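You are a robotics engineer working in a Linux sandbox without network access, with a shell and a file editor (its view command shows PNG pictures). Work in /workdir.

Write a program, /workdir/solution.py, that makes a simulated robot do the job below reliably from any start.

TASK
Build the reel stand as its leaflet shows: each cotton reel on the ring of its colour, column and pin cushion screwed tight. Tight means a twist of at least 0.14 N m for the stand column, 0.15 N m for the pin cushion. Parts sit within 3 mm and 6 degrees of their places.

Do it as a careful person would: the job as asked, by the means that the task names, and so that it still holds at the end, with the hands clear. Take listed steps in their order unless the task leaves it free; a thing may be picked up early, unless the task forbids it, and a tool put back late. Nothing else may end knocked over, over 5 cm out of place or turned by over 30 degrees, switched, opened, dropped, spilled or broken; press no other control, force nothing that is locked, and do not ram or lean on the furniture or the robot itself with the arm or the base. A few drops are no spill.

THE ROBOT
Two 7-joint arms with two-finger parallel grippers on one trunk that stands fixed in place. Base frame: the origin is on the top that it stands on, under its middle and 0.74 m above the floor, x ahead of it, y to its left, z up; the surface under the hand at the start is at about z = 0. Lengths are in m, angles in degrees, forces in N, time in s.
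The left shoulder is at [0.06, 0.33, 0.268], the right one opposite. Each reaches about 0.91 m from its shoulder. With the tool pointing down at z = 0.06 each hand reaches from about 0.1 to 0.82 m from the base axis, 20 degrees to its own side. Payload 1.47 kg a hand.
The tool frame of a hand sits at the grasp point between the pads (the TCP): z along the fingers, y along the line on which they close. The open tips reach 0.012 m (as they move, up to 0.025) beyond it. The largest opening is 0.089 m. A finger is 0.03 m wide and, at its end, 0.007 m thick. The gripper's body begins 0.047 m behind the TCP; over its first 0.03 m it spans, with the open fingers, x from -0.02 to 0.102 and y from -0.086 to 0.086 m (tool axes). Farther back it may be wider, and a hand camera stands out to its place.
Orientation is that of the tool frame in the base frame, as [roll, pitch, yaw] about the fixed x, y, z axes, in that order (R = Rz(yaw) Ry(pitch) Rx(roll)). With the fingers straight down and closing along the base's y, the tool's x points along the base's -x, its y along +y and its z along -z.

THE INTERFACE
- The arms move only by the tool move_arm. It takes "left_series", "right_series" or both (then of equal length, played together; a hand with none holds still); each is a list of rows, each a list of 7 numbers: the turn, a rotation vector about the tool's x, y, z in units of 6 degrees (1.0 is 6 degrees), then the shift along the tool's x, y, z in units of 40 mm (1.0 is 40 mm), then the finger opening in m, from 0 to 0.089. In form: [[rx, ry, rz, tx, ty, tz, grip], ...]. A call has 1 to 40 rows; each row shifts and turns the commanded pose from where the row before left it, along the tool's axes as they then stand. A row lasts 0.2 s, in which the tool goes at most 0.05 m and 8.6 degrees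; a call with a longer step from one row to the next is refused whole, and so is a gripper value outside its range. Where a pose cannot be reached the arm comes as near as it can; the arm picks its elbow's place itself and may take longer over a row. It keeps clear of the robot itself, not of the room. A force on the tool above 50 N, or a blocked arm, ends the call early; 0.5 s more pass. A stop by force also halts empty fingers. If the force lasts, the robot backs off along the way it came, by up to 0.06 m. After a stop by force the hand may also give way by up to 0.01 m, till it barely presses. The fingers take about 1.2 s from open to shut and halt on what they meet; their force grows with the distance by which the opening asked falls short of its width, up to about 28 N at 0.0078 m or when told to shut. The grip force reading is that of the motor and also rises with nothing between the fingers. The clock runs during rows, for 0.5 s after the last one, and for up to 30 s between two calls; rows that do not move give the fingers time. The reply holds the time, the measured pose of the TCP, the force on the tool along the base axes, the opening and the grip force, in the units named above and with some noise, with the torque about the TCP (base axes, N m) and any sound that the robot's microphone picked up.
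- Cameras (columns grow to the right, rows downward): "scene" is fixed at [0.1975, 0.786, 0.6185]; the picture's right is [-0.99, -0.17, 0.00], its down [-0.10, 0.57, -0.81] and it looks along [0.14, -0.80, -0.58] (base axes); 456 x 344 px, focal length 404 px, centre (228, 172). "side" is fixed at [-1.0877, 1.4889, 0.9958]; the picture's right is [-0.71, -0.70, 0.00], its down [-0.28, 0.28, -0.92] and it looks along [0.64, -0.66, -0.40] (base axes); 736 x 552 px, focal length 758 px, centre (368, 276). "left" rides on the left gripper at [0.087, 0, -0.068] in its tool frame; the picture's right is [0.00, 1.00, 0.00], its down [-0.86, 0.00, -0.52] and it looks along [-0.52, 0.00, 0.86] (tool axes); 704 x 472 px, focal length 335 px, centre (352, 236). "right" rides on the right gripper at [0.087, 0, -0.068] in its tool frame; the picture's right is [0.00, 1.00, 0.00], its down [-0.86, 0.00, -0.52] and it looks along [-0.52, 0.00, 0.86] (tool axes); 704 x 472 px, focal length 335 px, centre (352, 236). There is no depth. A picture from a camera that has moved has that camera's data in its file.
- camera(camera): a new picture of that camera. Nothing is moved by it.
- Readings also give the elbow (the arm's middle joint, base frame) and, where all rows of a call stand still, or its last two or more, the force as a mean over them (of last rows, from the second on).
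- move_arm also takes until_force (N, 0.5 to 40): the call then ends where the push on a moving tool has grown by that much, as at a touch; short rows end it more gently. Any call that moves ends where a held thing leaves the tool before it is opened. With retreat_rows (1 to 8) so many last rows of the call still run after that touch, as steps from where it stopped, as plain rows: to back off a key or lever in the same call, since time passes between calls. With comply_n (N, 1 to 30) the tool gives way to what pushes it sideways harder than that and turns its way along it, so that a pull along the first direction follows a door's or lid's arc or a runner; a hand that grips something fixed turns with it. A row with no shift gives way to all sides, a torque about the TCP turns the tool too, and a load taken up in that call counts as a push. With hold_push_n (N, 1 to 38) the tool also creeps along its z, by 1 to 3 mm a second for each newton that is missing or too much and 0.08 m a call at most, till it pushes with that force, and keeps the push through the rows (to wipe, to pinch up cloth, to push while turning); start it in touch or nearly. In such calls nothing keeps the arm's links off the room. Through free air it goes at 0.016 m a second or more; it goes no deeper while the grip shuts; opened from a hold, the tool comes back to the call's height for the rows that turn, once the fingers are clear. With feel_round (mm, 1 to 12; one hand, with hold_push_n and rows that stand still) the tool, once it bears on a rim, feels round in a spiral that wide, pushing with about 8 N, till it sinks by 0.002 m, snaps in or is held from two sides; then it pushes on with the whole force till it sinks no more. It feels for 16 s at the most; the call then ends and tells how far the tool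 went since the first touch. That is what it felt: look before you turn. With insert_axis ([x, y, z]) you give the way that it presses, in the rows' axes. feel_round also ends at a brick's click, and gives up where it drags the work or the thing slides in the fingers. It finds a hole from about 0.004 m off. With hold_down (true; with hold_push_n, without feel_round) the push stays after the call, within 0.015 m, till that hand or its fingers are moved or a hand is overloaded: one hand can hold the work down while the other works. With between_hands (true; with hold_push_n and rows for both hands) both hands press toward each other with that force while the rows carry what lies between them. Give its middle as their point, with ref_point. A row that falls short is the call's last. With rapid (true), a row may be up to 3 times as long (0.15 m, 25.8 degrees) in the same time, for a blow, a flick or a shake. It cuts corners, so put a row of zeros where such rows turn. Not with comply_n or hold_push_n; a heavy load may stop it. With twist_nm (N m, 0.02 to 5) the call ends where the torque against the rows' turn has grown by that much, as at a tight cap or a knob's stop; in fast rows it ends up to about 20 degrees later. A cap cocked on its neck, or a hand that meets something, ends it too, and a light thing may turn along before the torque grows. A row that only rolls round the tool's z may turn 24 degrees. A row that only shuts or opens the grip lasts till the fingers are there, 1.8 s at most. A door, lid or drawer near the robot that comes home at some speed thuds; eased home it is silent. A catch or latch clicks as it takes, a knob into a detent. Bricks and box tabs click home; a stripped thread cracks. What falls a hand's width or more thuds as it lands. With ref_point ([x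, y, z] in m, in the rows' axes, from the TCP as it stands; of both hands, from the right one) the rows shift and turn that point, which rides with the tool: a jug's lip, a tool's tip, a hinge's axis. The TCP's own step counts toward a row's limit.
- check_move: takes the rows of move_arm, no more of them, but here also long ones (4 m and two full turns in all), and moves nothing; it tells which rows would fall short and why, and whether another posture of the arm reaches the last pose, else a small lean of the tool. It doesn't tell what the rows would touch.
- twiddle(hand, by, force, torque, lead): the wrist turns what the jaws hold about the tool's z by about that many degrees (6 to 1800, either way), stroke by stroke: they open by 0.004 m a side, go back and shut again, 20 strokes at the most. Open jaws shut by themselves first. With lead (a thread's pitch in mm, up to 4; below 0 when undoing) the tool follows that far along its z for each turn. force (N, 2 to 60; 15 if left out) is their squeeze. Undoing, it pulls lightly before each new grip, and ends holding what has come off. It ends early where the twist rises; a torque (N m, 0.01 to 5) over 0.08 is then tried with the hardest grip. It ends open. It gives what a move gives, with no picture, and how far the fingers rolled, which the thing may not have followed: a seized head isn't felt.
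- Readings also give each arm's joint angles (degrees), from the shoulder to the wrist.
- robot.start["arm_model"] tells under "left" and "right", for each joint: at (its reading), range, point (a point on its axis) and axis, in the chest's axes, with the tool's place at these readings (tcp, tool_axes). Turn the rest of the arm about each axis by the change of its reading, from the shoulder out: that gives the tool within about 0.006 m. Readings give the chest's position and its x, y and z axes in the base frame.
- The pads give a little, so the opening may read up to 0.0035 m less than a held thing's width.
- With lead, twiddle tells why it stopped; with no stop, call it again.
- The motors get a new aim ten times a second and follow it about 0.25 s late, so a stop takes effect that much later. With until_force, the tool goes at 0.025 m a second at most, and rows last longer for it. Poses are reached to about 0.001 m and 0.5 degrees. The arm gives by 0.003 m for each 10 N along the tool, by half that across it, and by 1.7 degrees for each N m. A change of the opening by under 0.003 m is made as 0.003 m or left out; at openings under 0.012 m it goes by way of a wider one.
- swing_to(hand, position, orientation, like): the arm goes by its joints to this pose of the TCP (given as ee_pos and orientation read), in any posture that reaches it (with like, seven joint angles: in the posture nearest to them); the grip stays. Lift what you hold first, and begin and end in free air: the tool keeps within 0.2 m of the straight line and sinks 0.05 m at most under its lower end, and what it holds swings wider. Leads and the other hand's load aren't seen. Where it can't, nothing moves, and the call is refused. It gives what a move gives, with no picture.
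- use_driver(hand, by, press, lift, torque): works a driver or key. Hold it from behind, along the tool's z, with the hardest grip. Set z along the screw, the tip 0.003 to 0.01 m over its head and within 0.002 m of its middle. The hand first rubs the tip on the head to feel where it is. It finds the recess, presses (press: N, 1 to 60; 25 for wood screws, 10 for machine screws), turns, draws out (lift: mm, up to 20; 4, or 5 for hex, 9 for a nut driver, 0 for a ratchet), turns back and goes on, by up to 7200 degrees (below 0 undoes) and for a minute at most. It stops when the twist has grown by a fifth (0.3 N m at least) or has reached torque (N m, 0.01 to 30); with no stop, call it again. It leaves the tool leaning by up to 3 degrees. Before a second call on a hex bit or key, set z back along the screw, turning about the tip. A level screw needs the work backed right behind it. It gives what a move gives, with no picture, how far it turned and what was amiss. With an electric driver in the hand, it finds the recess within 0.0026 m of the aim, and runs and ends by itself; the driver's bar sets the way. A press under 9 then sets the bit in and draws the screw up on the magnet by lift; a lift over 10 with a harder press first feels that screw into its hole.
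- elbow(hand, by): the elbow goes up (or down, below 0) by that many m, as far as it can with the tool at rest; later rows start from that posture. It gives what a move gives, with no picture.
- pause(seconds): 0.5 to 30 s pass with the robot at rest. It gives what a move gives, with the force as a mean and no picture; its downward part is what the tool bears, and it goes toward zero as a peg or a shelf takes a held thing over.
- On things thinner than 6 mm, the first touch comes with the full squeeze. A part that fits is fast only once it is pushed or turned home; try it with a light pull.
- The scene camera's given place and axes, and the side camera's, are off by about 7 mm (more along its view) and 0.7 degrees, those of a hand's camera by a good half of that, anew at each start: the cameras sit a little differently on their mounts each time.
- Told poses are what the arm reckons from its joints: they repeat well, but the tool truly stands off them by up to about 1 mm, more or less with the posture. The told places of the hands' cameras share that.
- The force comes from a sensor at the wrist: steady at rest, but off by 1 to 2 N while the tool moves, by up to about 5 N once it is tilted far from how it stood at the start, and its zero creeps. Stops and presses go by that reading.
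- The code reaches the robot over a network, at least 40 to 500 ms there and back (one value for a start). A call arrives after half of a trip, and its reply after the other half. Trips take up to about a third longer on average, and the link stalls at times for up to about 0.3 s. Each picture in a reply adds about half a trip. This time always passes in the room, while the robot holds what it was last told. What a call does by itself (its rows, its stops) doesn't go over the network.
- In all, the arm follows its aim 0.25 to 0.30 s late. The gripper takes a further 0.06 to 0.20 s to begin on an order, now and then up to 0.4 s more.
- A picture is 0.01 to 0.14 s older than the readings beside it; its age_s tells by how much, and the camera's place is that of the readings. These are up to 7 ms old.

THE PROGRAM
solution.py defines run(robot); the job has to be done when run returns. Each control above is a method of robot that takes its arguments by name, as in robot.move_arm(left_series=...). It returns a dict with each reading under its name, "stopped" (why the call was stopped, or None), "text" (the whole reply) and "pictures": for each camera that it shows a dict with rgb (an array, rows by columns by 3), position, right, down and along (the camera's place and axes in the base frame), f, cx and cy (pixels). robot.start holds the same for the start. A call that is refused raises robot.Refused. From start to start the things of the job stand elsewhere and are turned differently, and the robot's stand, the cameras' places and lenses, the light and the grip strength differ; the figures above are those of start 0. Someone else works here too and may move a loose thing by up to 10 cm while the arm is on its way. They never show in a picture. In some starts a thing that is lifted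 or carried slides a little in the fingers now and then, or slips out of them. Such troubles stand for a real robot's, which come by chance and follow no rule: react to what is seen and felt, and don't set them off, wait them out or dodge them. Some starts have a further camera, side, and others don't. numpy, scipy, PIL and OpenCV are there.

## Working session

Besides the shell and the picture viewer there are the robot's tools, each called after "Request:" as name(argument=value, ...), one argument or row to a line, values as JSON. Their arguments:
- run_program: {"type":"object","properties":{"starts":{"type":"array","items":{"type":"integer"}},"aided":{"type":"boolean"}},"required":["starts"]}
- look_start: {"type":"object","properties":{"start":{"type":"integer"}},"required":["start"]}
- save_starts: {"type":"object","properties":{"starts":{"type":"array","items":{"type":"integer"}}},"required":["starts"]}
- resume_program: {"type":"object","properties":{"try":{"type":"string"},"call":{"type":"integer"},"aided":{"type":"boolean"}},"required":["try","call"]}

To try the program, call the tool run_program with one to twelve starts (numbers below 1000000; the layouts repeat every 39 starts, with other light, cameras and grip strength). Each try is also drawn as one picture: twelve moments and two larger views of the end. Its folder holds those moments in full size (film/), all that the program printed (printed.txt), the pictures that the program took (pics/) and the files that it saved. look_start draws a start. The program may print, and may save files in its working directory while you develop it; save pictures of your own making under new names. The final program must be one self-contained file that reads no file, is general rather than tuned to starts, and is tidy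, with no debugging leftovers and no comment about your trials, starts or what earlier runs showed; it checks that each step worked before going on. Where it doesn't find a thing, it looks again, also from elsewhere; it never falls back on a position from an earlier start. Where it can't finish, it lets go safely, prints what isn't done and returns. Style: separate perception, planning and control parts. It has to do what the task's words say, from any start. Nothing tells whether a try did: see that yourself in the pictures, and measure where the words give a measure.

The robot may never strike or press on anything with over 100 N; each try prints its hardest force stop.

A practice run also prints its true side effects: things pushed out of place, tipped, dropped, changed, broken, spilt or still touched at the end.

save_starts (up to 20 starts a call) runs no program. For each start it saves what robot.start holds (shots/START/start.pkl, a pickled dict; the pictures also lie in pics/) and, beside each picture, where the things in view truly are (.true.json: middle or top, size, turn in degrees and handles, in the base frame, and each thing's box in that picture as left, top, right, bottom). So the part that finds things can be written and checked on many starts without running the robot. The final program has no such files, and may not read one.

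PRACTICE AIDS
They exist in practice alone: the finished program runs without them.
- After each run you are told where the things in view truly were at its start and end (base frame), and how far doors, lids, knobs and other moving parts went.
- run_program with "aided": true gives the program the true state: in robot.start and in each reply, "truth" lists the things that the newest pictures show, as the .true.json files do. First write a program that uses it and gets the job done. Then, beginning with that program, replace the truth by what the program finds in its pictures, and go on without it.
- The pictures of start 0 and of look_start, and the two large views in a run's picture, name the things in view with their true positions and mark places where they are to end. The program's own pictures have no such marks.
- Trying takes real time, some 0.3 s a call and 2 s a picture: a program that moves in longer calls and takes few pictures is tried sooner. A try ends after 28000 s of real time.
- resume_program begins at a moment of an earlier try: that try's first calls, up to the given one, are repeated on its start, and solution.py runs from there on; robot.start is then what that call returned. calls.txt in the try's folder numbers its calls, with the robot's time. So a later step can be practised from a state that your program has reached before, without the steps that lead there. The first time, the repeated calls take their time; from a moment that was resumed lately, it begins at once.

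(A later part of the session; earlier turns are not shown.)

```bash
cd /workdir && cat src/a_base.py src/b0_hand.py src/b1_model.py src/c0_view.py
```

```text
"""Build the reel stand as its leaflet shows."""
from collections import deque
from contextlib import suppress
from dataclasses import dataclass, field, replace
from functools import cache
from itertools import islice

import cv2
import numpy as np
from scipy import ndimage
from scipy.sparse.csgraph import dijkstra
from scipy.spatial.transform import Rotation

# =============================================================================
# Geometry. Poses are 4 x 4 matrices; lengths in m, angles in degrees.
# =============================================================================

MM = 0.001
EX, EY, UP = np.eye(3)
HANDS = ("left", "right")


def unit(v):
    v = np.asarray(v, float)
    return v / np.maximum(np.linalg.norm(v, axis=-1, keepdims=True), 1e-12)


def turn(axis, degrees):
    return Rotation.from_rotvec(unit(axis) * np.radians(degrees)).as_matrix()


def heading(degrees):
    return np.array([np.cos(np.radians(degrees)), np.sin(np.radians(degrees)), 0.0])


def bearing(v):
    return float(np.degrees(np.arctan2(v[1], v[0])))


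def angle_between(a, b):
    return float(np.degrees(np.arccos(np.clip(unit(a) @ unit(b), -1, 1))))


def pose(position=(0, 0, 0), rotation=np.eye(3)):
    matrix = np.eye(4)
    matrix[:3, :3], matrix[:3, 3] = rotation, position
    return matrix


def inverse(matrix):
    return pose(-matrix[:3, :3].T @ matrix[:3, 3], matrix[:3, :3].T)


def carry(matrix, points):
    """The points of a frame, as seen from the frame in which its pose is given."""
    return np.asarray(points) @ matrix[:3, :3].T + matrix[:3, 3]


def shifted(matrix, offset):
    return pose(matrix[:3, 3] + offset, matrix[:3, :3])


def nudged(matrix, step):
    """The pose after a small shift and turn (radians), both in its own axes."""
    return matrix @ pose(step[:3], Rotation.from_rotvec(step[3:]).as_matrix())


def axes_along(z_axis, x_hint=EX):
    z_axis = unit(z_axis)
    if abs(z_axis @ unit(x_hint)) > 0.99:
        x_hint = UP if abs(z_axis[2]) < 0.7 else EY
    y_axis = unit(np.cross(z_axis, x_hint))
    return np.column_stack([np.cross(y_axis, z_axis), y_axis, z_axis])


def between(first, second, share):
    rotvec = Rotation.from_matrix(first[:3, :3].T @ second[:3, :3]).as_rotvec()
    return pose(first[:3, 3] + share * (second[:3, 3] - first[:3, 3]),
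                first[:3, :3] @ Rotation.from_rotvec(share * rotvec).as_matrix())


def separation(first, second):
    """Distance and angle between two poses."""
    angle = Rotation.from_matrix(first[:3, :3].T @ second[:3, :3]).magnitude()
    return float(np.linalg.norm(first[:3, 3] - second[:3, 3])), float(np.degrees(angle))


def grid(*axes):
    return np.stack(np.meshgrid(*axes, indexing="ij"), -1).reshape(-1, len(axes))


def ray_hits_box(start, ends, low, high):
    run = ends - start
    run = np.where(np.abs(run) < 1e-9, 1e-9, run)
    first, second = (low - start) / run, (high - start) / run
    enters, leaves = np.minimum(first, second).max(-1), np.maximum(first, second).min(-1)
    return (enters < leaves) & (enters < 1) & (leaves > 0)


def rod_distance(points, start, end, radius):
    start, along = np.asarray(start), np.subtract(end, start)
    share = np.clip((points - start) @ along / (along @ along), 0, 1)
    return np.linalg.norm(points - start - share[..., None] * along, axis=-1) - radius
# =============================================================================
# The hand, in its tool frame
# =============================================================================

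WIDE_OPEN = 0.089
CAMERA_MOUNT = pose([0.087, 0, -0.068], np.column_stack([
    [0, 1, 0], unit([-0.8562, 0, -0.5166]), unit([-0.5166, 0, 0.8562])]))


def fingertip_reach(opening):
    """How far the tips stand beyond the TCP; they swing on 55 mm links."""
    sideways = 0.0355 - (WIDE_OPEN - opening) / 2
    return float(np.sqrt(0.055 ** 2 - sideways ** 2) - 0.030)


def spheres(centres, radius):
    centres = np.asarray(centres, float).reshape(-1, 3)
    return np.column_stack([centres, np.full(len(centres), radius)])


PALM = MM * np.vstack([
    spheres(grid([-15, 15], [-40, -20, 0, 20, 40], [-58, -78]), 13),
    spheres(grid([-14, 14], [-28, 0, 28], [-100, -135]), 26),
    spheres([0, 0, -175], 48),
    spheres(grid([-47], [-14, 0, 14], [-92, -113]), 15),
    spheres(grid([92], [-6, 6], [-82]), 21),
    spheres(np.linspace([45, 0, -118], [75, 0, -95], 3), 11)])


def finger_spheres(opening):
    across = np.linspace(-12, 12, 5)
    one = np.vstack([spheres(grid(across, [3.5], [-3, -8]), 3.5),
                     spheres(grid(across * 0.75, [6.5], [-17, -25, -33, -40]), 7),
                     spheres(grid([-6, 6], [11], [-48]), 10),
                     spheres(grid([0], [22], [-62]), 13),
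                     spheres(grid([0], [36], [-74]), 11)]) * MM
    one[:, :3] += [0, opening / 2, fingertip_reach(opening)]
    return np.vstack([one, one * [1, -1, 1, 1]])


def finger_boxes(opening):
    """Opposite corners of the boxes that hide things from the hand's camera."""
    for low, high in (([-16, 0.3, -44], [16, 15, 1.5]), ([-16, 2, -85], [16, 50, -38])):
        corners = np.array([low, high]) * MM + [0, opening / 2, fingertip_reach(opening)]
        yield corners
        yield np.sort(corners * [1, -1, 1], axis=0)
# =============================================================================
# The things of the job. Each turned part has its origin in the middle of its
# underside, with z toward the end that is up in the finished stand.
# =============================================================================

COLOURS = ("red", "yellow", "green", "blue", "purple")


class Shape:
    """A turned body, from its outline: (radius, height, material up to the next point) in mm."""

    CELL, BORDER = 0.25 * MM, 12 * MM

    def __init__(self, outline):
        self.outline = np.array([point[:2] for point in outline], float) * MM
        self.materials = [point[2] for point in outline]
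        self.runs = np.roll(self.outline, -1, 0) - self.outline
        self.normals = unit(self.runs @ [[0, -1], [1, 0]])
        self.radius, self.height = self.outline.max(0)
        self.middle = np.array([0, 0, self.height / 2])
        self.bound = float(np.hypot(self.radius, self.height / 2))
        size = np.ceil((self.outline.max(0) + [self.BORDER, 2 * self.BORDER]) / self.CELL).astype(int)
        solid = np.zeros(size[::-1], np.uint8)
        cv2.fillPoly(solid, [np.round(16 * (self.outline + [0, self.BORDER]) / self.CELL).astype(np.int32)],
                     1, shift=4)
        self.field = self.CELL * (ndimage.distance_transform_edt(1 - solid) - ndimage.distance_transform_edt(solid)
                                  + solid)

    def distance(self, points):
        """Signed distance of points, given in the part's frame, from its surface."""
        flat = np.stack([points[..., 2] + self.BORDER, np.hypot(points[..., 0], points[..., 1])], -1) / self.CELL
        cells = np.clip(flat, 0, np.array(self.field.shape) - 1)
        beyond = np.linalg.norm(flat - cells, axis=-1) * self.CELL
        cells = np.round(cells).astype(int)
        near = self.field[cells[..., 0], cells[..., 1]]
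        return np.where(beyond > 0, np.maximum(near, 0.7 * near + beyond), near)

    def rings(self, count=12):
        """Points round every corner of the outline."""
        around = np.array([heading(a) for a in np.linspace(0, 360, count, endpoint=False)])
        return np.vstack([r * around + h * UP for r, h in self.outline if r > 0])


SHAPES = {
    "foot": Shape([(0, 0, "dark"), (76, 0, "dark"), (76, 26, "dark"), (4, 26, "yellow"), (4, 40, "yellow"),
                   (0, 40, "yellow")]),
    "peg": Shape([(0, 0, "wood"), (5.5, 0, "wood"), (5.5, 13, "wood"), (4, 15, "wood"), (0, 15, "wood")]),
    "column": Shape([(0, 14, "hole"), (4, 14, "hole"), (4, 0, "dark"), (16.7, 0, "dark"), (16.7, 7, "dark"),
                     (13.7, 12.5, "dark"), (13.7, 77, "dark"), (14.7, 86, "dark"), (14.7, 92, "dark"), (3, 92, "yellow"),
                     (3, 107.5, "yellow"), (1.8, 109, "yellow"), (0, 109, "yellow")]),
    "pin": Shape([(0, 0, "wood"), (2.8, 0, "wood"), (4, 1.8, "wood"), (4, 70.2, "wood"), (2.8, 72, "wood"),
                  (0, 72, "wood")]),
    "reel": Shape([(4.6, 0, "wood"), (14.8, 0, "wood"), (14.8, 4.6, "thread"), (14.2, 5.6, "thread"),
                   (14.2, 38.4, "thread"), (14.8, 39.4, "wood"), (14.8, 44, "wood"), (4.6, 44, "hole")]),
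    "thimble": Shape([(0, 17, "hole"), (6.5, 17, "hole"), (6.5, 0, "grey"), (9.5, 0, "grey"), (9.5, 1.5, "grey"),
                      (8.9, 3.5, "grey"), (8.3, 17.5, "grey"), (5, 22, "grey"), (0, 22, "grey")]),
    "dish": Shape([(3.3, 0, "wood"), (39.8, 0, "wood"), (39.8, 19, "wood"), (36.6, 19, "wood"), (36, 5, "wood"),
                   (3.3, 5, "hole")]),
    "cushion": Shape([(0, 12, "hole"), (3, 12, "hole"), (3, 0, "dark"), (11.5, 0, "dark"), (11.5, 20, "dark"),
                      (23.3, 28, "dark"), (23.3, 32.5, "red"), (25.4, 39, "red"), (24.6, 45, "red"),
                      (20, 51.5, "red"), (11, 55.8, "red"), (0, 57, "red")]),
}

FOOT_TOP, COLUMN_BODY = 26 * MM, 92 * MM
RING_CIRCLE, RING_RADIUS = 54 * MM, 18.6 * MM
RING_BEARINGS = {"green": 0, "yellow": 60, "red": 120, "purple": 240, "blue": 300}
PEG_BEARING = 180
BOARD_SIZE = np.array([0.28, 0.64, 0.009])
BLOCK_SIZE = np.array([0.04, 0.20, 0.024])
LEAFLET_SIZE = np.array([0.193, 0.42, 0.265])
LEAFLET_LEAN = 0.153
LEAFLET_FACE = np.array([[0, -0.21, 0.003], [0, 0.21, 0.003], [LEAFLET_LEAN, 0.21, 0.265], [LEAFLET_LEAN, -0.21, 0.265]])
LEAFLET_NORMAL = unit([-LEAFLET_SIZE[2], 0, LEAFLET_LEAN])
BOARD_FRAME = 6 * MM
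PIN_SPACING, PIN_DEPTH_IN_BLOCK = 40 * MM, 20 * MM


@dataclass(frozen=True)
class Fitting:
    """How a kind of part goes onto the stand; heights are those of its underside."""
    seat: float  # above the foot's top, when it is home
    entry: float  # above its seat, where it first meets its mate
    thread: float = 0.0  # above its seat, where its thread begins
    pitch: float = 0.0

    @property
    def way_in(self):
        """How far it can be pushed on from where it meets its mate."""
        return self.entry - self.thread


# In the order of the leaflet.
FITTINGS = {
    "column": Fitting(0, 14 * MM, 5 * MM, 1.25 * MM),
    "pin": Fitting(-18 * MM, 18 * MM),
    "reel": Fitting(0, 54 * MM),
    "thimble": Fitting(0, 15 * MM),
    "dish": Fitting(COLUMN_BODY, 17 * MM),
    "cushion": Fitting(COLUMN_BODY + 5 * MM, 12 * MM, 6 * MM, 1.0 * MM),
}
TIGHT = 0.24  # N m; well above the 0.14 and 0.15 that are asked for


def ring_place(colour):
    """The middle of a coloured ring in the foot's frame."""
    return RING_CIRCLE * heading(RING_BEARINGS[colour]) + FOOT_TOP * UP


@dataclass(eq=False)
class Part:
    """A part; a pin's colour is that of the ring that it is meant for."""
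    kind: str
    pose: np.ndarray
    colour: str = ""
    fitted: bool = False
    lost: bool = False

    @property
    def name(self):
        return f"pin for the {self.colour} ring" if self.kind == "pin" else f"{self.colour} {self.kind}".strip()

    @property
    def seat(self):
        """Its place in the foot's frame."""
        if self.kind in ("peg", "thimble"):
            return pose(RING_CIRCLE * heading(PEG_BEARING) + FOOT_TOP * UP)
        return pose((ring_place(self.colour) if self.colour else FOOT_TOP * UP) + FITTINGS[self.kind].seat * UP)

    @property
    def shape(self):
        return SHAPES[self.kind]

    @property
    def materials(self):
        return [self.colour if name == "thread" else name for name in self.shape.materials]

    @property
    def axis(self):
        return self.pose[:3, 2]

    @property
    def middle(self):
        return carry(self.pose, self.shape.middle)

    @property
    def tilt(self):
        return angle_between(self.axis, UP)

    def at(self, height):
        return self.pose[:3, 3] + height * self.axis

    def distance(self, points):
        return self.shape.distance(carry(inverse(self.pose), points))

    def hull(self):
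        return carry(self.pose, self.shape.rings(16))

    def hides(self, eye, points):
        """Which points lie behind the part for the eye."""
        ranges = np.linalg.norm(points - eye, axis=1)
        rays, offset, bound = (points - eye) / ranges[:, None], self.middle - eye, self.shape.bound
        nearest = rays @ offset
        near = (offset @ offset - nearest ** 2 < bound ** 2) & (nearest - bound < ranges)
        if near.any():
            depths = np.minimum(nearest[near, None] + np.linspace(-bound, bound, 24), ranges[near, None] - 3 * MM)
            near[near] = self.distance(eye + depths[..., None] * rays[near, None]).min(1) < 0.5 * MM
        return near


def box_distance(points, half):
    over = np.abs(points) - half
    return np.linalg.norm(np.maximum(over, 0), axis=-1) + np.minimum(over.max(-1), 0)


@dataclass(eq=False)
class Box:
    """A box with its origin in the middle of its underside."""
    pose: np.ndarray
    size: np.ndarray

    def distance(self, points):
        return box_distance(carry(inverse(self.pose), points) - self.size * UP / 2, self.size / 2)

    def hull(self):
        return carry(self.pose, self.size * grid([-0.5, 0.5], [-0.5, 0.5], [0, 1]))

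    def hides(self, eye, points):
        to_box = inverse(self.pose)
        return ray_hits_box(carry(to_box, eye), carry(to_box, points), self.size * [-0.5, -0.5, 0] + MM,
                            self.size * [0.5, 0.5, 1] - MM)


@dataclass(eq=False)
class Leaflet:
    """The easel, with its origin in the middle of its front edge and x toward its back."""
    pose: np.ndarray

    def distance(self, points):
        local = carry(inverse(self.pose), points)
        return np.maximum(box_distance(local - LEAFLET_SIZE * [0.5, 0, 0.5], LEAFLET_SIZE / 2), local @ LEAFLET_NORMAL)

    def hull(self):
        return carry(self.pose, np.vstack([np.linspace(LEAFLET_FACE[0], LEAFLET_FACE[3], 9),
                                           np.linspace(LEAFLET_FACE[1], LEAFLET_FACE[2], 9),
                                           LEAFLET_FACE[:2] + LEAFLET_SIZE[0] * EX]))

    def hides(self, eye, points):
        start, ends = carry(inverse(self.pose), eye), carry(inverse(self.pose), points)
        before, behind = start @ LEAFLET_NORMAL, np.minimum(ends @ LEAFLET_NORMAL, 0)
        crossing = start + (before / (before - behind))[:, None] * (ends - start)
        return (behind < 0) & (abs(crossing[:, 1]) < LEAFLET_SIZE[1] / 2) & (crossing[:, 2] < LEAFLET_SIZE[2])


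@dataclass(eq=False)
class Scene:
    """All that is known of the table."""
    board: Box = None
    block: Box = None
    leaflet: Leaflet = None
    foot: Part = None
    parts: list = field(default_factory=list)

    def things(self, but=()):
        """All that stands on the table or the board."""
        known = [self.block, self.leaflet, self.foot] + [part for part in self.parts if not part.lost]
        return [thing for thing in known if thing and thing not in but]

    def all(self, kind):
        return [part for part in self.parts if part.kind == kind]

    def stand(self):
        """The foot and what is on it already."""
        return [self.foot] + [part for part in self.parts if part.fitted]

    def seat(self, part, raised=0.0):
        return self.foot.pose @ shifted(part.seat, raised * UP)

    def move_foot(self, place):
        self.foot.pose = place
        for part in self.stand()[1:]:
            part.pose = self.seat(part)

    def move_block(self, block):
        for pin in filter(self.stored, self.parts):
            pin.pose = block.pose @ inverse(self.block.pose) @ pin.pose
        self.block = block

    def pin_places(self):
        """Where pins stand in their block."""
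        return [self.block.pose @ pose([0, k * PIN_SPACING, BLOCK_SIZE[2] - PIN_DEPTH_IN_BLOCK]) for k in range(-2, 3)]

    def frame(self):
        """The four strips of the board's wooden frame."""
        length, width, height = BOARD_SIZE
        return [Box(self.board.pose @ pose(side * (BOARD_SIZE - BOARD_FRAME) / 2 * across), np.array(size))
                for across, size in ((EX, (BOARD_FRAME, width, height)), (EY, (length, BOARD_FRAME, height)))
                for side in (-1, 1)]

    def stored(self, part):
        """Whether the part is a pin that stands in the block."""
        return part.kind == "pin" and not part.lost and part.tilt < 12 and self.block.distance(part.at(5 * MM)) < 0

    def loose(self):
        """The parts that lie about."""
        return [part for part in self.parts if not (part.fitted or part.lost or self.stored(part))]

    def on_mate(self, part):
        """Whether the part has gone some way onto its mate."""
        offset = carry(inverse(self.seat(part)), part.at(0))
        return np.hypot(*offset[:2]) < 3.5 * MM and offset[2] < FITTINGS[part.kind].entry - 3 * MM and part.tilt < 8

    def inside_board(self, points):
        """How far the points lie inside the board's edge, seen from above."""
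        return -box_distance(carry(inverse(self.board.pose), points)[..., :2], BOARD_SIZE[:2] / 2)

    def likelihood(self, points):
        """Parts are mostly on the board or close by."""
        return np.clip(1.3 + 2.5 * self.inside_board(points), 0.5, 1)

    def levelled(self, place):
        """The foot's pose if it lies flat there."""
        return pose([*place[:2, 3], BOARD_SIZE[2] * (self.inside_board(place[:3, 3]) > 0)], axes_along(UP, place[:3, 0]))

    def floor(self, points, margin=0.0):
        """Height of the table, the board or the foot under the points; the board counts as wider by the margin."""
        on_board = (np.abs(carry(inverse(self.board.pose), points)[..., :2]) < BOARD_SIZE[:2] / 2 + margin).all(-1)
        top = self.foot.at(FOOT_TOP)
        on_foot = ((points[..., :2] - top[:2]) ** 2).sum(-1) < (self.foot.shape.radius - 2 * MM) ** 2
        return np.where(on_foot, top[2], on_board * BOARD_SIZE[2])
# =============================================================================
# Perception: pictures and the materials in them
# =============================================================================

# A colour is (log red/green, log blue/green, log brightness). Sheen and shade spread a material
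# along a line in the first two: its pale end, its pure end, the line's width, the range of
# brightness and how common the material is.
COLOUR_LINES = {
    "wood": ((0.12, -0.16), (0.29, -0.45), 0.035, (4.1, 5.5), 1.0),
    "red": ((0.24, 0.05), (0.93, 0.03), 0.06, (3.5, 5.4), 0.7),
    "yellow": ((0.13, -0.36), (0.18, -0.91), 0.04, (3.8, 5.4), 0.5),
    "green": ((-0.19, -0.15), (-0.40, -0.38), 0.045, (3.4, 5.0), 0.4),
    "blue": ((-0.16, 0.22), (-0.34, 0.43), 0.035, (3.5, 5.2), 0.4),
    "purple": ((0.06, 0.16), (0.31, 0.45), 0.05, (3.4, 5.2), 0.4),
    "dark": ((0.17, -0.06), (0.37, -0.27), 0.04, (3.4, 4.8), 1.0),
    "grey": ((-0.01, 0.01), (0.03, -0.04), 0.028, (4.0, 5.6), 0.5),
    "hole": ((-0.05, 0.05), (0.25, -0.25), 0.12, (2.0, 3.2), 2.0),
    "table": ((-0.08, 0.02), (-0.17, -0.09), 0.025, (3.9, 5.4), 2.0),
    "felt": ((-0.05, 0.08), (-0.11, 0.15), 0.02, (3.9, 5.4), 2.0),
}
MATERIALS = tuple(COLOUR_LINES)


class Palette:
    """A table of how likely each material is for each colour."""

    LOW, CELL, COUNT = np.float32([-0.7, -1.2, 2.0]), np.float32([0.0125, 0.0125, 0.25]), (150, 150, 15)

    def __init__(self):
        colours = self.LOW + (grid(*map(np.arange, self.COUNT)) + 0.5) * self.CELL
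        noise = 1.2 * np.exp(-colours[:, 2])
        densities = []
        for pale, pure, width, (dim, bright), share in COLOUR_LINES.values():
            width = np.hypot(width, noise)
            off = rod_distance(colours[:, :2], pale, pure, 0) / width
            beyond = np.maximum(0, np.maximum(dim - colours[:, 2], colours[:, 2] - bright)) / 0.2
            area = width * (2.5 * width + np.linalg.norm(np.subtract(pure, pale)))
            densities.append(share / area * (1 + (off ** 2 + beyond ** 2) / 8) ** -5)
        total = np.sum(densities, 0) + 0.3
        self.chances = np.float32(np.transpose(densities) / total[:, None])
        self.log_density = np.log(total)

    def cells(self, colours):
        cells = np.clip(((colours - self.LOW) / self.CELL).astype(np.int32), 0, np.int32(self.COUNT) - 1)
        return (cells[..., 0] * self.COUNT[1] + cells[..., 1]) * self.COUNT[2] + cells[..., 2]

    def cast_of(self, colours):
        """The colour cast whose removal makes the colours most like the known materials."""
        cast = np.zeros(3)
        for step in (0.02, 0.004):
            casts = cast + step * grid(np.arange(-9, 10), np.arange(-9, 10), [0])
            cast = casts[np.argmax([self.log_density[self.cells(colours - each)].mean() for each in casts])]
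        return np.float32(cast)


PALETTE = Palette()


@dataclass(eq=False)
class Camera:
    """What is known of a hand's camera."""
    mount: np.ndarray = field(default_factory=CAMERA_MOUNT.copy)
    cast: np.ndarray = field(default_factory=lambda: np.zeros(3, np.float32))


class View:
    """One picture from a hand's camera."""

    def __init__(self, picture, camera, tool, opening, robot_hulls=()):
        self.camera, self.tool, self.opening, self.robot_hulls = camera, tool, opening, list(robot_hulls)
        self.focal, self.centre = picture["f"], np.array([picture["cx"], picture["cy"]])
        self.rgb = picture["rgb"]
        self.size = np.array(self.rgb.shape[1::-1])
        smooth = cv2.GaussianBlur(self.rgb.astype(np.float32), (0, 0), 0.7)
        self.colours = smooth @ np.float32([[0.33, 1.2, 0.6], [0.33, -1.2, 0.6], [0.33, 0, -1.2]])
        self.slant = self._slant()
        self.classify()

    def _slant(self):
        """At each pixel the cosine and sine of twice the direction across an edge, fading where there is none."""
        soft = cv2.GaussianBlur(self.colours, (0, 0), 0.8)
        across, down = (cv2.Sobel(soft, cv2.CV_32F, *order, scale=1 / 8) for order in ((1, 0), (0, 1)))
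        doubled = np.dstack([(across ** 2 - down ** 2).sum(-1), (2 * across * down).sum(-1)])
        return cv2.GaussianBlur(doubled / ((across ** 2 + down ** 2).sum(-1, keepdims=True) + 4.0 ** 2), (0, 0), 0.7)

    def log_colours(self):
        logs = np.log(cv2.GaussianBlur(self.rgb.astype(np.float32), (0, 0), 0.9) + 8)
        return logs @ np.float32([[1, 0, 1 / 3], [-1, -1, 1 / 3], [0, 1, 1 / 3]])

    def classify(self):
        self.cells = PALETTE.cells(self.log_colours() - self.camera.cast)

    @property
    def pose(self):
        return self.tool @ self.camera.mount

    @property
    def eye(self):
        return self.pose[:3, 3]

    def project(self, points):
        local = carry(inverse(self.pose), points)
        return self.focal * local[..., :2] / np.maximum(local[..., 2:], MM) + self.centre

    def colours_at(self, pixels):
        return cv2.remap(self.colours, np.float32(pixels - 0.5), None, cv2.INTER_LINEAR,
                         borderMode=cv2.BORDER_REPLICATE)

    def lookup(self, image, pixels):
        columns, rows = (np.clip(pixels[..., k], 0, self.size[k] - 1).astype(np.intp) for k in (0, 1))
        return image[rows, columns]

    def chance(self, pixels, material):
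        return PALETTE.chances[self.lookup(self.cells, pixels), material]

    def sees(self, points, occluders=()):
        """Which points lie in the picture, hidden neither by the fingers nor by the occluders."""
        pixels = self.project(points)
        seen = ((pixels > 4) & (pixels < self.size - 4)).all(-1)
        local, eye = carry(inverse(self.tool), points), self.camera.mount[:3, 3]
        for low, high in finger_boxes(self.opening):
            seen &= ~ray_hits_box(eye, local, low, high)
        eye = self.eye
        for thing in occluders:
            if seen.any():
                seen[seen] = ~thing.hides(eye, points[seen])
        return seen

    def finger_hulls(self):
        return [carry(self.tool, grid(*box.T)) for box in finger_boxes(self.opening)]

    def clear_of(self, hulls):
        """Mask of the pixels that show none of these convex bodies."""
        mask = np.zeros(self.size[::-1], np.uint8)
        mask[2:-2, 2:-2] = 1
        for corners in hulls:
            corners = corners[carry(inverse(self.pose), corners)[:, 2] > 10 * MM]
            if len(corners) > 2:
                outline = cv2.convexHull(np.int32(np.clip(self.project(corners), -9000, 9000)))
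                cv2.fillConvexPoly(mask, outline, 0)
        return cv2.erode(mask, np.ones((3, 3), np.uint8))


def balance_colours(camera, views):
    colours = np.vstack([view.log_colours()[5:view.size[1] * 6 // 10:13, 5::17].reshape(-1, 3) for view in views])
    camera.cast = PALETTE.cast_of(colours)
    for view in views:
        view.classify()
```

```bash
cd /workdir && cat src/c1_edges.py src/c2_find.py
```

```text
# =============================================================================
# Perception: fitting a thing's outline to the edges in pictures
# =============================================================================

@dataclass
class Edges:
    """Points of a thing where a picture should show an edge."""
    points: np.ndarray
    tangents: np.ndarray
    inward: np.ndarray
    material: np.ndarray

    def __getitem__(self, keep):
        return Edges(*(values[keep] for values in vars(self).values()))

    @staticmethod
    def join(pieces):
        return Edges(*(np.concatenate(values) for values in zip(*(vars(piece).values() for piece in pieces))))


def spokes(radius, spacing):
    angles = np.linspace(0, 2 * np.pi, int(np.clip(2 * np.pi * radius / spacing, 12, 120)), endpoint=False)
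    return np.column_stack([np.cos(angles), np.sin(angles), 0 * angles])


def circle_edges(centre, radius, material, spacing=3 * MM):
    out = spokes(radius, spacing)
    return Edges(centre + radius * out, np.cross(UP, out), -out, np.full(len(out), MATERIALS.index(material)))


def turned_edges(part, eye, spacing=2 * MM):
    """Silhouette, rims and material borders of a turned part, seen from a point of its own frame."""
    shape, pieces = part.shape, []
    corners, runs, normals = shape.outline, shape.runs, shape.normals
    materials = [MATERIALS.index(name) for name in part.materials]
    off_axis, azimuth = max(np.hypot(eye[0], eye[1]), 1e-6), np.arctan2(eye[1], eye[0])
    for k, (radius, height) in enumerate(corners):
        if normals[k, 0] > 0.1:
            count = max(1, int(np.linalg.norm(runs[k]) / spacing))
            r, h = (corners[k] + (np.arange(count)[:, None] + 0.5) / count * runs[k]).T
            cosine = (r - normals[k, 1] / normals[k, 0] * (eye[2] - h)) / off_axis
            r, h, swing = r[abs(cosine) < 1], h[abs(cosine) < 1], np.arccos(cosine[abs(cosine) < 1])
            for side in (-1, 1):
                out = np.column_stack([np.cos(azimuth + side * swing), np.sin(azimuth + side * swing), 0 * r])
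                pieces.append(Edges(r[:, None] * out + h[:, None] * UP, unit(runs[k, 0] * out + runs[k, 1] * UP),
                                    -normals[k, 0] * out - normals[k, 1] * UP, np.full(len(r), materials[k])))
        if radius > 0:
            out = spokes(radius, spacing)
            points = radius * out + height * UP
            below, above = (((n[0] * out + n[1] * UP) * (eye - points)).sum(1) > 0 for n in normals[[k - 1, k]])
            ridge = runs[k] @ normals[k - 1] < -0.7 * np.linalg.norm(runs[k])
            keep = below | above if ridge or materials[k - 1] != materials[k] else below ^ above
            use_above = above & ~(below & (materials[k - 1] < materials[k]))
            into = np.where(use_above[:, None], runs[k], -runs[k - 1])
            pieces.append(Edges(points, np.cross(UP, out), unit(into[:, :1] * out + into[:, 1:] * UP),
                                np.where(use_above, materials[k], materials[k - 1]))[keep])
    edges = Edges.join(pieces)
    ray = edges.points[:, None] + np.geomspace(MM, 2 * shape.bound, 20)[:, None] * unit(eye - edges.points)[:, None]
    return edges[shape.distance(ray).min(1) > -0.5 * MM]


def foot_edges(_foot, _eye):
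    return Edges.join([circle_edges(ring_place(colour), RING_RADIUS, colour) for colour in COLOURS])


def placed_edges(part, place, eye, spacing=2 * MM):
    """The edges of a part that has this place in the frame of the eye."""
    edges, back = turned_edges(part, carry(inverse(place), eye), spacing), place[:3, :3].T
    return Edges(carry(place, edges.points), edges.tangents @ back, edges.inward @ back, edges.material)


def stand_edges(fitted):
    """The outline of the foot with these parts on it."""
    return lambda foot, eye: Edges.join([foot_edges(foot, eye)] + [placed_edges(part, part.seat, eye, 3 * MM) for part in fitted])


def polygon_edges(corners, material):
    corners = np.asarray(corners, float)
    return Edges.join([line_edges(start, end, unit(corners.mean(0) - (start + end) / 2), material)
                       for start, end in zip(corners, np.roll(corners, -1, 0))])


def rectangle(half_x, half_y, z):
    return np.array([[-1, -1, 1], [1, -1, 1], [1, 1, 1], [-1, 1, 1]]) * [half_x, half_y, z]


def board_edges(_board, _eye):
    return polygon_edges(rectangle(*(BOARD_SIZE[:2] / 2 - BOARD_FRAME), BOARD_SIZE[2]), "felt")


def block_edges(_block, _eye):
    return polygon_edges(rectangle(*(BLOCK_SIZE[:2] / 2), BLOCK_SIZE[2]), "wood")


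def leaflet_edges(_leaflet, _eye):
    return polygon_edges(LEAFLET_FACE, "grey")


def line_edges(start, end, inward, material, spacing=5 * MM):
    points = np.linspace(start, end, int(np.linalg.norm(np.subtract(end, start)) / spacing) + 2)[1:-1]
    return Edges(points, np.tile(unit(np.subtract(end, start)), (len(points), 1)),
                 np.tile(inward, (len(points), 1)), np.full(len(points), MATERIALS.index(material)))


def find_edges(view, body, edges, reach):
    """Search across each expected edge, up to reach pixels: its normal, offset and strength."""
    points = carry(body, edges.points)
    pixels = view.project(points)
    along = unit(view.project(points + 0.1 * MM * edges.tangents @ body[:3, :3].T) - pixels)
    normals = along @ [[0, 1], [-1, 0]]
    inward = view.project(points + 0.1 * MM * edges.inward @ body[:3, :3].T) - pixels
    normals *= np.where((normals * inward).sum(1, keepdims=True) > 0, -1, 1)
    step = 0.5 if reach <= 4 else 1.0
    half = int(2 / step)
    offsets = np.arange(-reach - 2, reach + 2 + step / 2, step)
    probes = pixels[:, None] + offsets[:, None] * normals[:, None]
    colours = sum(view.colours_at(probes + k * along[:, None]) for k in (-1, 0, 1)) / 3
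    chances = view.chance(probes, edges.material[:, None])
    count = len(offsets) - 2 * half

    def fall(values, span):
        return sum(values[:, half - k:half - k + count] - values[:, half + k:half + k + count]
                   for k in range(1, span + 1)) / span

    contrast = np.linalg.norm(fall(colours, half // 2), axis=-1)
    offsets = offsets[half:-half]
    merit = np.sqrt(contrast) * (0.35 + fall(chances, half)) * np.exp(-0.5 * (offsets / reach) ** 2)
    peaks = np.zeros_like(contrast, bool)
    peaks[:, 1:-1] = (contrast[:, 1:-1] >= contrast[:, :-2]) & (contrast[:, 1:-1] > contrast[:, 2:])
    best = np.clip(np.where(peaks, merit, -1).argmax(1), 1, count - 2)
    rows = np.arange(len(best))
    before, here, after = (contrast[rows, best + k] for k in (-1, 0, 1))
    fine = np.clip(0.5 * (before - after) / np.minimum(before - 2 * here + after, -1e-6), -0.5, 0.5)
    strength = np.clip(merit[rows, best] / 4, 0, 1) * peaks[rows, best]
    return normals, offsets[best] + step * fine, strength


def visible_edges(view, thing, body, outline, occluders):
    eye = carry(inverse(body), view.eye)
    edges = outline(thing, eye)
    return edges[view.sees(carry(body, edges.points), occluders)]


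def edge_equations(view, body, edges, reach):
    """Pixel offsets to the edges found, their weights, and their derivatives by body and camera."""
    normals, offsets, strength = find_edges(view, body, edges, reach)
    local = carry(inverse(view.pose) @ body, edges.points)
    by_point = view.focal / local[:, 2:] * np.column_stack([normals, -(normals * local[:, :2]).sum(1) / local[:, 2]])
    in_body = by_point @ (view.pose[:3, :3].T @ body[:3, :3])
    by_body = np.hstack([in_body, np.cross(edges.points, in_body)])
    by_camera = -np.hstack([by_point, np.cross(local, by_point)])
    return offsets, strength, by_body, by_camera


@dataclass
class Fit:
    """A fitted pose, the share and number of edges that bear it out, and how far it is off in units of the spread."""
    pose: np.ndarray
    support: float
    count: int
    strain: float = 0.0


def fit_outline(views, thing, outline, spread, reaches=(8, 5, 3, 2, 2), occluders=(), camera=None, start=(0,) * 6):
    """Move a thing, beginning with the start step, until its outline lies on the edges in the views.

    spread is how far it may be off; like start, six figures in its own axes, in mm and degrees.
    All edges may seem a little too far out or in. With a camera, its mount is corrected as well."""
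    units = np.repeat([MM, np.radians(1)], 3)
    sigma = np.concatenate([np.maximum(spread, 1e-3) * units, [0.8], np.repeat([8, 0.7], 3) * units])[:13 if camera else 7]
    total = np.pad(start * units, (0, len(sigma) - 6))
    body = nudged(thing.pose, total[:6])
    views = [view for view in views if not isinstance(thing, Part) or view.sees(thing.hull()).any()]
    for reach in reaches:
        seen = [(view, visible_edges(view, thing, body, outline, occluders)) for view in views]
        rows = [edge_equations(view, body, edges, reach) for view, edges in seen if len(edges.points)]
        if not rows:
            return Fit(body, 0.0, 0)
        offsets, strength, by_body, by_camera = (np.concatenate(column) for column in zip(*rows))
        jacobian = np.column_stack([by_body, np.ones(len(offsets)), by_camera])[:, :len(sigma)]
        step, total[6] = np.zeros(len(sigma)), 0
        for scale in np.geomspace(reach, max(0.5, reach / 5), 6):
            weights = 0.5 * strength / (1 + ((offsets - jacobian @ step) / scale) ** 2) ** 2
            step = np.linalg.solve((jacobian.T * weights) @ jacobian + np.diag(sigma ** -2),
                                   (jacobian.T * weights) @ offsets - total / sigma ** 2)
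        total += step
        body = nudged(body, step[:6])
        if camera:
            camera.mount = nudged(camera.mount, step[7:])
    support = strength * (np.abs(offsets - jacobian @ step) < 0.9)
    return Fit(body, float(support.mean()), len(support), float(np.linalg.norm(total[:6] / sigma[:6])))
# =============================================================================
# Perception: finding the board, the block, the leaflet and the foot
# =============================================================================

TABLE_AREA = np.array([[-0.06, -0.70], [0.72, 0.66]])
WIDE_AREA = np.array([[-0.16, -0.82], [0.86, 0.82]])


def area_round(point, reach):
    return point[:2] + [[-reach], [reach]]


class Evidence:
    """Views, less the pixels that show the robot or things that are known already."""

    def __init__(self, views, known=()):
        self.views, hulls = list(views), [thing.hull() for thing in known]
        self.masks = {view: view.clear_of(view.finger_hulls() + view.robot_hulls + hulls) for view in self.views}

    def shown(self, view, points, pixels):
        return view.lookup(self.masks[view], pixels)

    def read(self, view, points, materials):
        """At the points: whether the view shows them, and the chance of the materials there."""
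        pixels = view.project(points)
        shown = self.shown(view, points, pixels)
        return shown, shown * view.chance(pixels, materials)

    def read_edges(self, view, points, tangents):
        """At the points: whether the view shows them, and how clearly an edge runs along the tangents."""
        pixels = view.project(points)
        shown = self.shown(view, points, pixels)
        x, y = np.moveaxis(unit(view.project(points + MM * tangents) - pixels), -1, 0)
        slant = view.lookup(view.slant, pixels)
        return shown, shown * (slant[..., 0] * (y * y - x * x) - slant[..., 1] * 2 * x * y)

    def showing(self, point, radius):
        """The views that may show something within the radius of the point."""
        around = point + radius * np.vstack([np.zeros(3), np.eye(3), -np.eye(3)])
        return [view for view in self.views if self.shown(view, around, view.project(around)).any()]

    def peaks(self, material, height, size, area, count, scene=None):
        """Places in the area where the views agree on a patch of the material."""
        cell = 4 * MM
        xs, ys = (np.arange(low, high, cell) for low, high in area.T)
        points = grid(xs, ys, [height])
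        shown, chances = np.sum([self.read(view, points, MATERIALS.index(material)) for view in self.views], 0)
        inner, outer = (ndimage.gaussian_filter((chances / (shown + 1)).reshape(len(xs), len(ys)), width * size / cell)
                        for width in (0.7, 2.5))
        patches = inner - 0.9 * outer
        tops = ((patches == ndimage.maximum_filter(patches, 7)) * patches).ravel() * (scene.likelihood(points) if scene else 1)
        order = np.argsort(-tops)[:count]
        return points[order[tops[order] > 0.015]]


class LayeredEvidence(Evidence):
    """Views in which known things hide only what lies behind them; slower, but right amid other things."""

    def __init__(self, views, known=()):
        self.views, self.known = list(views), list(known)

    def shown(self, view, points, pixels):
        return view.sees(points.reshape(-1, 3), self.known).reshape(points.shape[:-1])


def climb(score, starts, spread, rounds=6, tries=40):
    """Improve each start by ever smaller random steps; the best figures of all, and their score."""
    random = np.random.default_rng(0)
    starts = np.array(starts, float)
    for k in range(rounds):
        steps = random.normal(size=(len(starts), tries, starts.shape[1])) * spread * 0.62 ** k
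        steps[:, 0] = 0
        candidates = starts[:, None] + steps
        scores = score(candidates.reshape(-1, starts.shape[1])).reshape(len(starts), tries)
        starts, best = candidates[np.arange(len(starts)), scores.argmax(1)], scores.max(1)
        keep = np.argsort(-best)[:max(2, len(starts) // 2)]
        starts, best = starts[keep], best[keep]
    return starts[0], float(best[0])


def find_pattern(evidence, pattern, starts, spread):
    """The level pose in which a pattern best explains the views; starts are x, y, z and turn."""
    points, materials, weights = (np.concatenate(column) for column in zip(*(
        (spots, np.full(len(spots), MATERIALS.index(name)), np.full(len(spots), weight / len(spots)))
        for spots, name, weight in pattern)))

    def score(figures):
        turns = Rotation.from_euler("z", figures[:, 3:], degrees=True).as_matrix()
        world = figures[:, None, :3] + points @ turns.transpose(0, 2, 1)
        shown, chances = np.sum([evidence.read(view, world, materials) for view in evidence.views], 0)
        return chances @ weights / (shown @ np.maximum(weights, 0) + 0.25)

    starts = np.array(starts, float)
    if not len(starts):
        return pose(), 0.0
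    best, quality = climb(score, starts[np.argsort(-score(starts))[:6]], spread, rounds=7)
    return pose(best[:3], turn(UP, best[3])), quality


def border(corners, count):
    """As many points on each side of a polygon, so that its short sides count as much as its long ones."""
    return np.vstack([np.linspace(start, end, count + 2)[1:-1] for start, end in zip(corners, np.roll(corners, -1, 0))])


def find_board(evidence):
    half = BOARD_SIZE[:2] / 2
    pattern = [(border(rectangle(*(half - inset), BOARD_SIZE[2]), 10), name, weight) for inset, name, weight in
               ((0.011, "felt", 0.4), (0.022, "felt", 0.3), (0.05, "felt", 0.3), (0, "felt", -0.3), (-0.012, "felt", -0.2))]
    spots = evidence.peaks("felt", BOARD_SIZE[2], 0.12, TABLE_AREA, 1)
    starts = [(x + dx, y + dy, 0, yaw) for x, y, _ in spots
              for dx, dy, yaw in grid([-0.03, 0, 0.03], np.linspace(-0.15, 0.15, 21), range(-30, 31, 6))]
    place, quality = find_pattern(evidence, pattern, starts, [0.015, 0.02, 0, 3])
    return Box(place, BOARD_SIZE), quality


def find_block(evidence, board, area):
    half, top = BLOCK_SIZE[:2] / 2, BLOCK_SIZE[2]
    pattern = [(border(rectangle(*(half - 4 * MM), top), 9), "wood", 0.6),
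               (grid([0], PIN_SPACING * np.arange(-2, 3), top + np.array([0.015, 0.03, 0.045])), "wood", 0.4),
               (border(rectangle(*(half + 6 * MM), top), 7), "wood", -0.5)]
    starts = [(x, y + dy, BOARD_SIZE[2], bearing(board.pose[:3, 0]))
              for x, y, _ in evidence.peaks("wood", BOARD_SIZE[2] + top, 0.03, area, 4)
              for dy in np.linspace(-0.06, 0.06, 7)]
    place, quality = find_pattern(evidence, pattern, starts, [0.01, 0.015, 0, 3])
    return Box(place, BLOCK_SIZE), quality


def find_leaflet(evidence, board):
    def on_face(across, up):
        return np.array([LEAFLET_FACE[0] * [1, 0, 1] + y * EY + s * unit(LEAFLET_FACE[3] - LEAFLET_FACE[0])
                         for y, s in grid(across, up)])

    half = LEAFLET_SIZE[1] / 2
    along, rising = np.linspace(-half + 0.01, half - 0.01, 21), np.linspace(0.01, 0.12, 8)
    pattern = [(on_face(along, [0.005, 0.014]), "grey", 0.6), (on_face([0.006 - half, half - 0.006], rising), "grey", 0.4),
               (on_face(along, [-0.008]), "grey", -0.5), (on_face([-0.008 - half, half + 0.008], rising), "grey", -0.4)]
    starts = [(*carry(board.pose, [BOARD_SIZE[0] / 2 + x, y, 0]), bearing(board.pose[:3, 0]))
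              for x, y in grid(np.arange(0, 0.12, 0.01), np.arange(-0.2, 0.21, 0.02))]
    place, quality = find_pattern(evidence, pattern, starts, [0.008, 0.015, 0, 3])
    return Leaflet(place), quality


def best_fitting(views, guesses, outline):
    """Of the guesses at a thing that lies flat, the one that the views bear out best, with its outline fitted."""
    fits = [(fit_outline(views, guess, outline, [6, 6, 0, 0, 0, 2]), guess) for guess in guesses if guess]
    fit, guess = max(fits, key=lambda each: each[0].support * each[0].count)
    return replace(guess, pose=fit.pose)


def find_foot(evidence, area=TABLE_AREA):
    ring = spokes(1, 0.8)
    pattern = [(ring_place(colour) + 0.7 * RING_RADIUS * ring, colour, 0.14) for colour in COLOURS]
    pattern.append((0.025 * ring + FOOT_TOP * UP, "dark", 0.3))
    starts = [(*(spot - turn(UP, yaw) @ ring_place(colour))[:2], BOARD_SIZE[2], yaw) for colour in ("yellow", "red", "blue")
              for spot in evidence.peaks(colour, BOARD_SIZE[2] + FOOT_TOP, 0.012, area, 3) for yaw in range(0, 360, 10)]
    place, quality = find_pattern(evidence, pattern, starts, [0.005, 0.005, 0.002, 5])
    return Part("foot", place), quality
```

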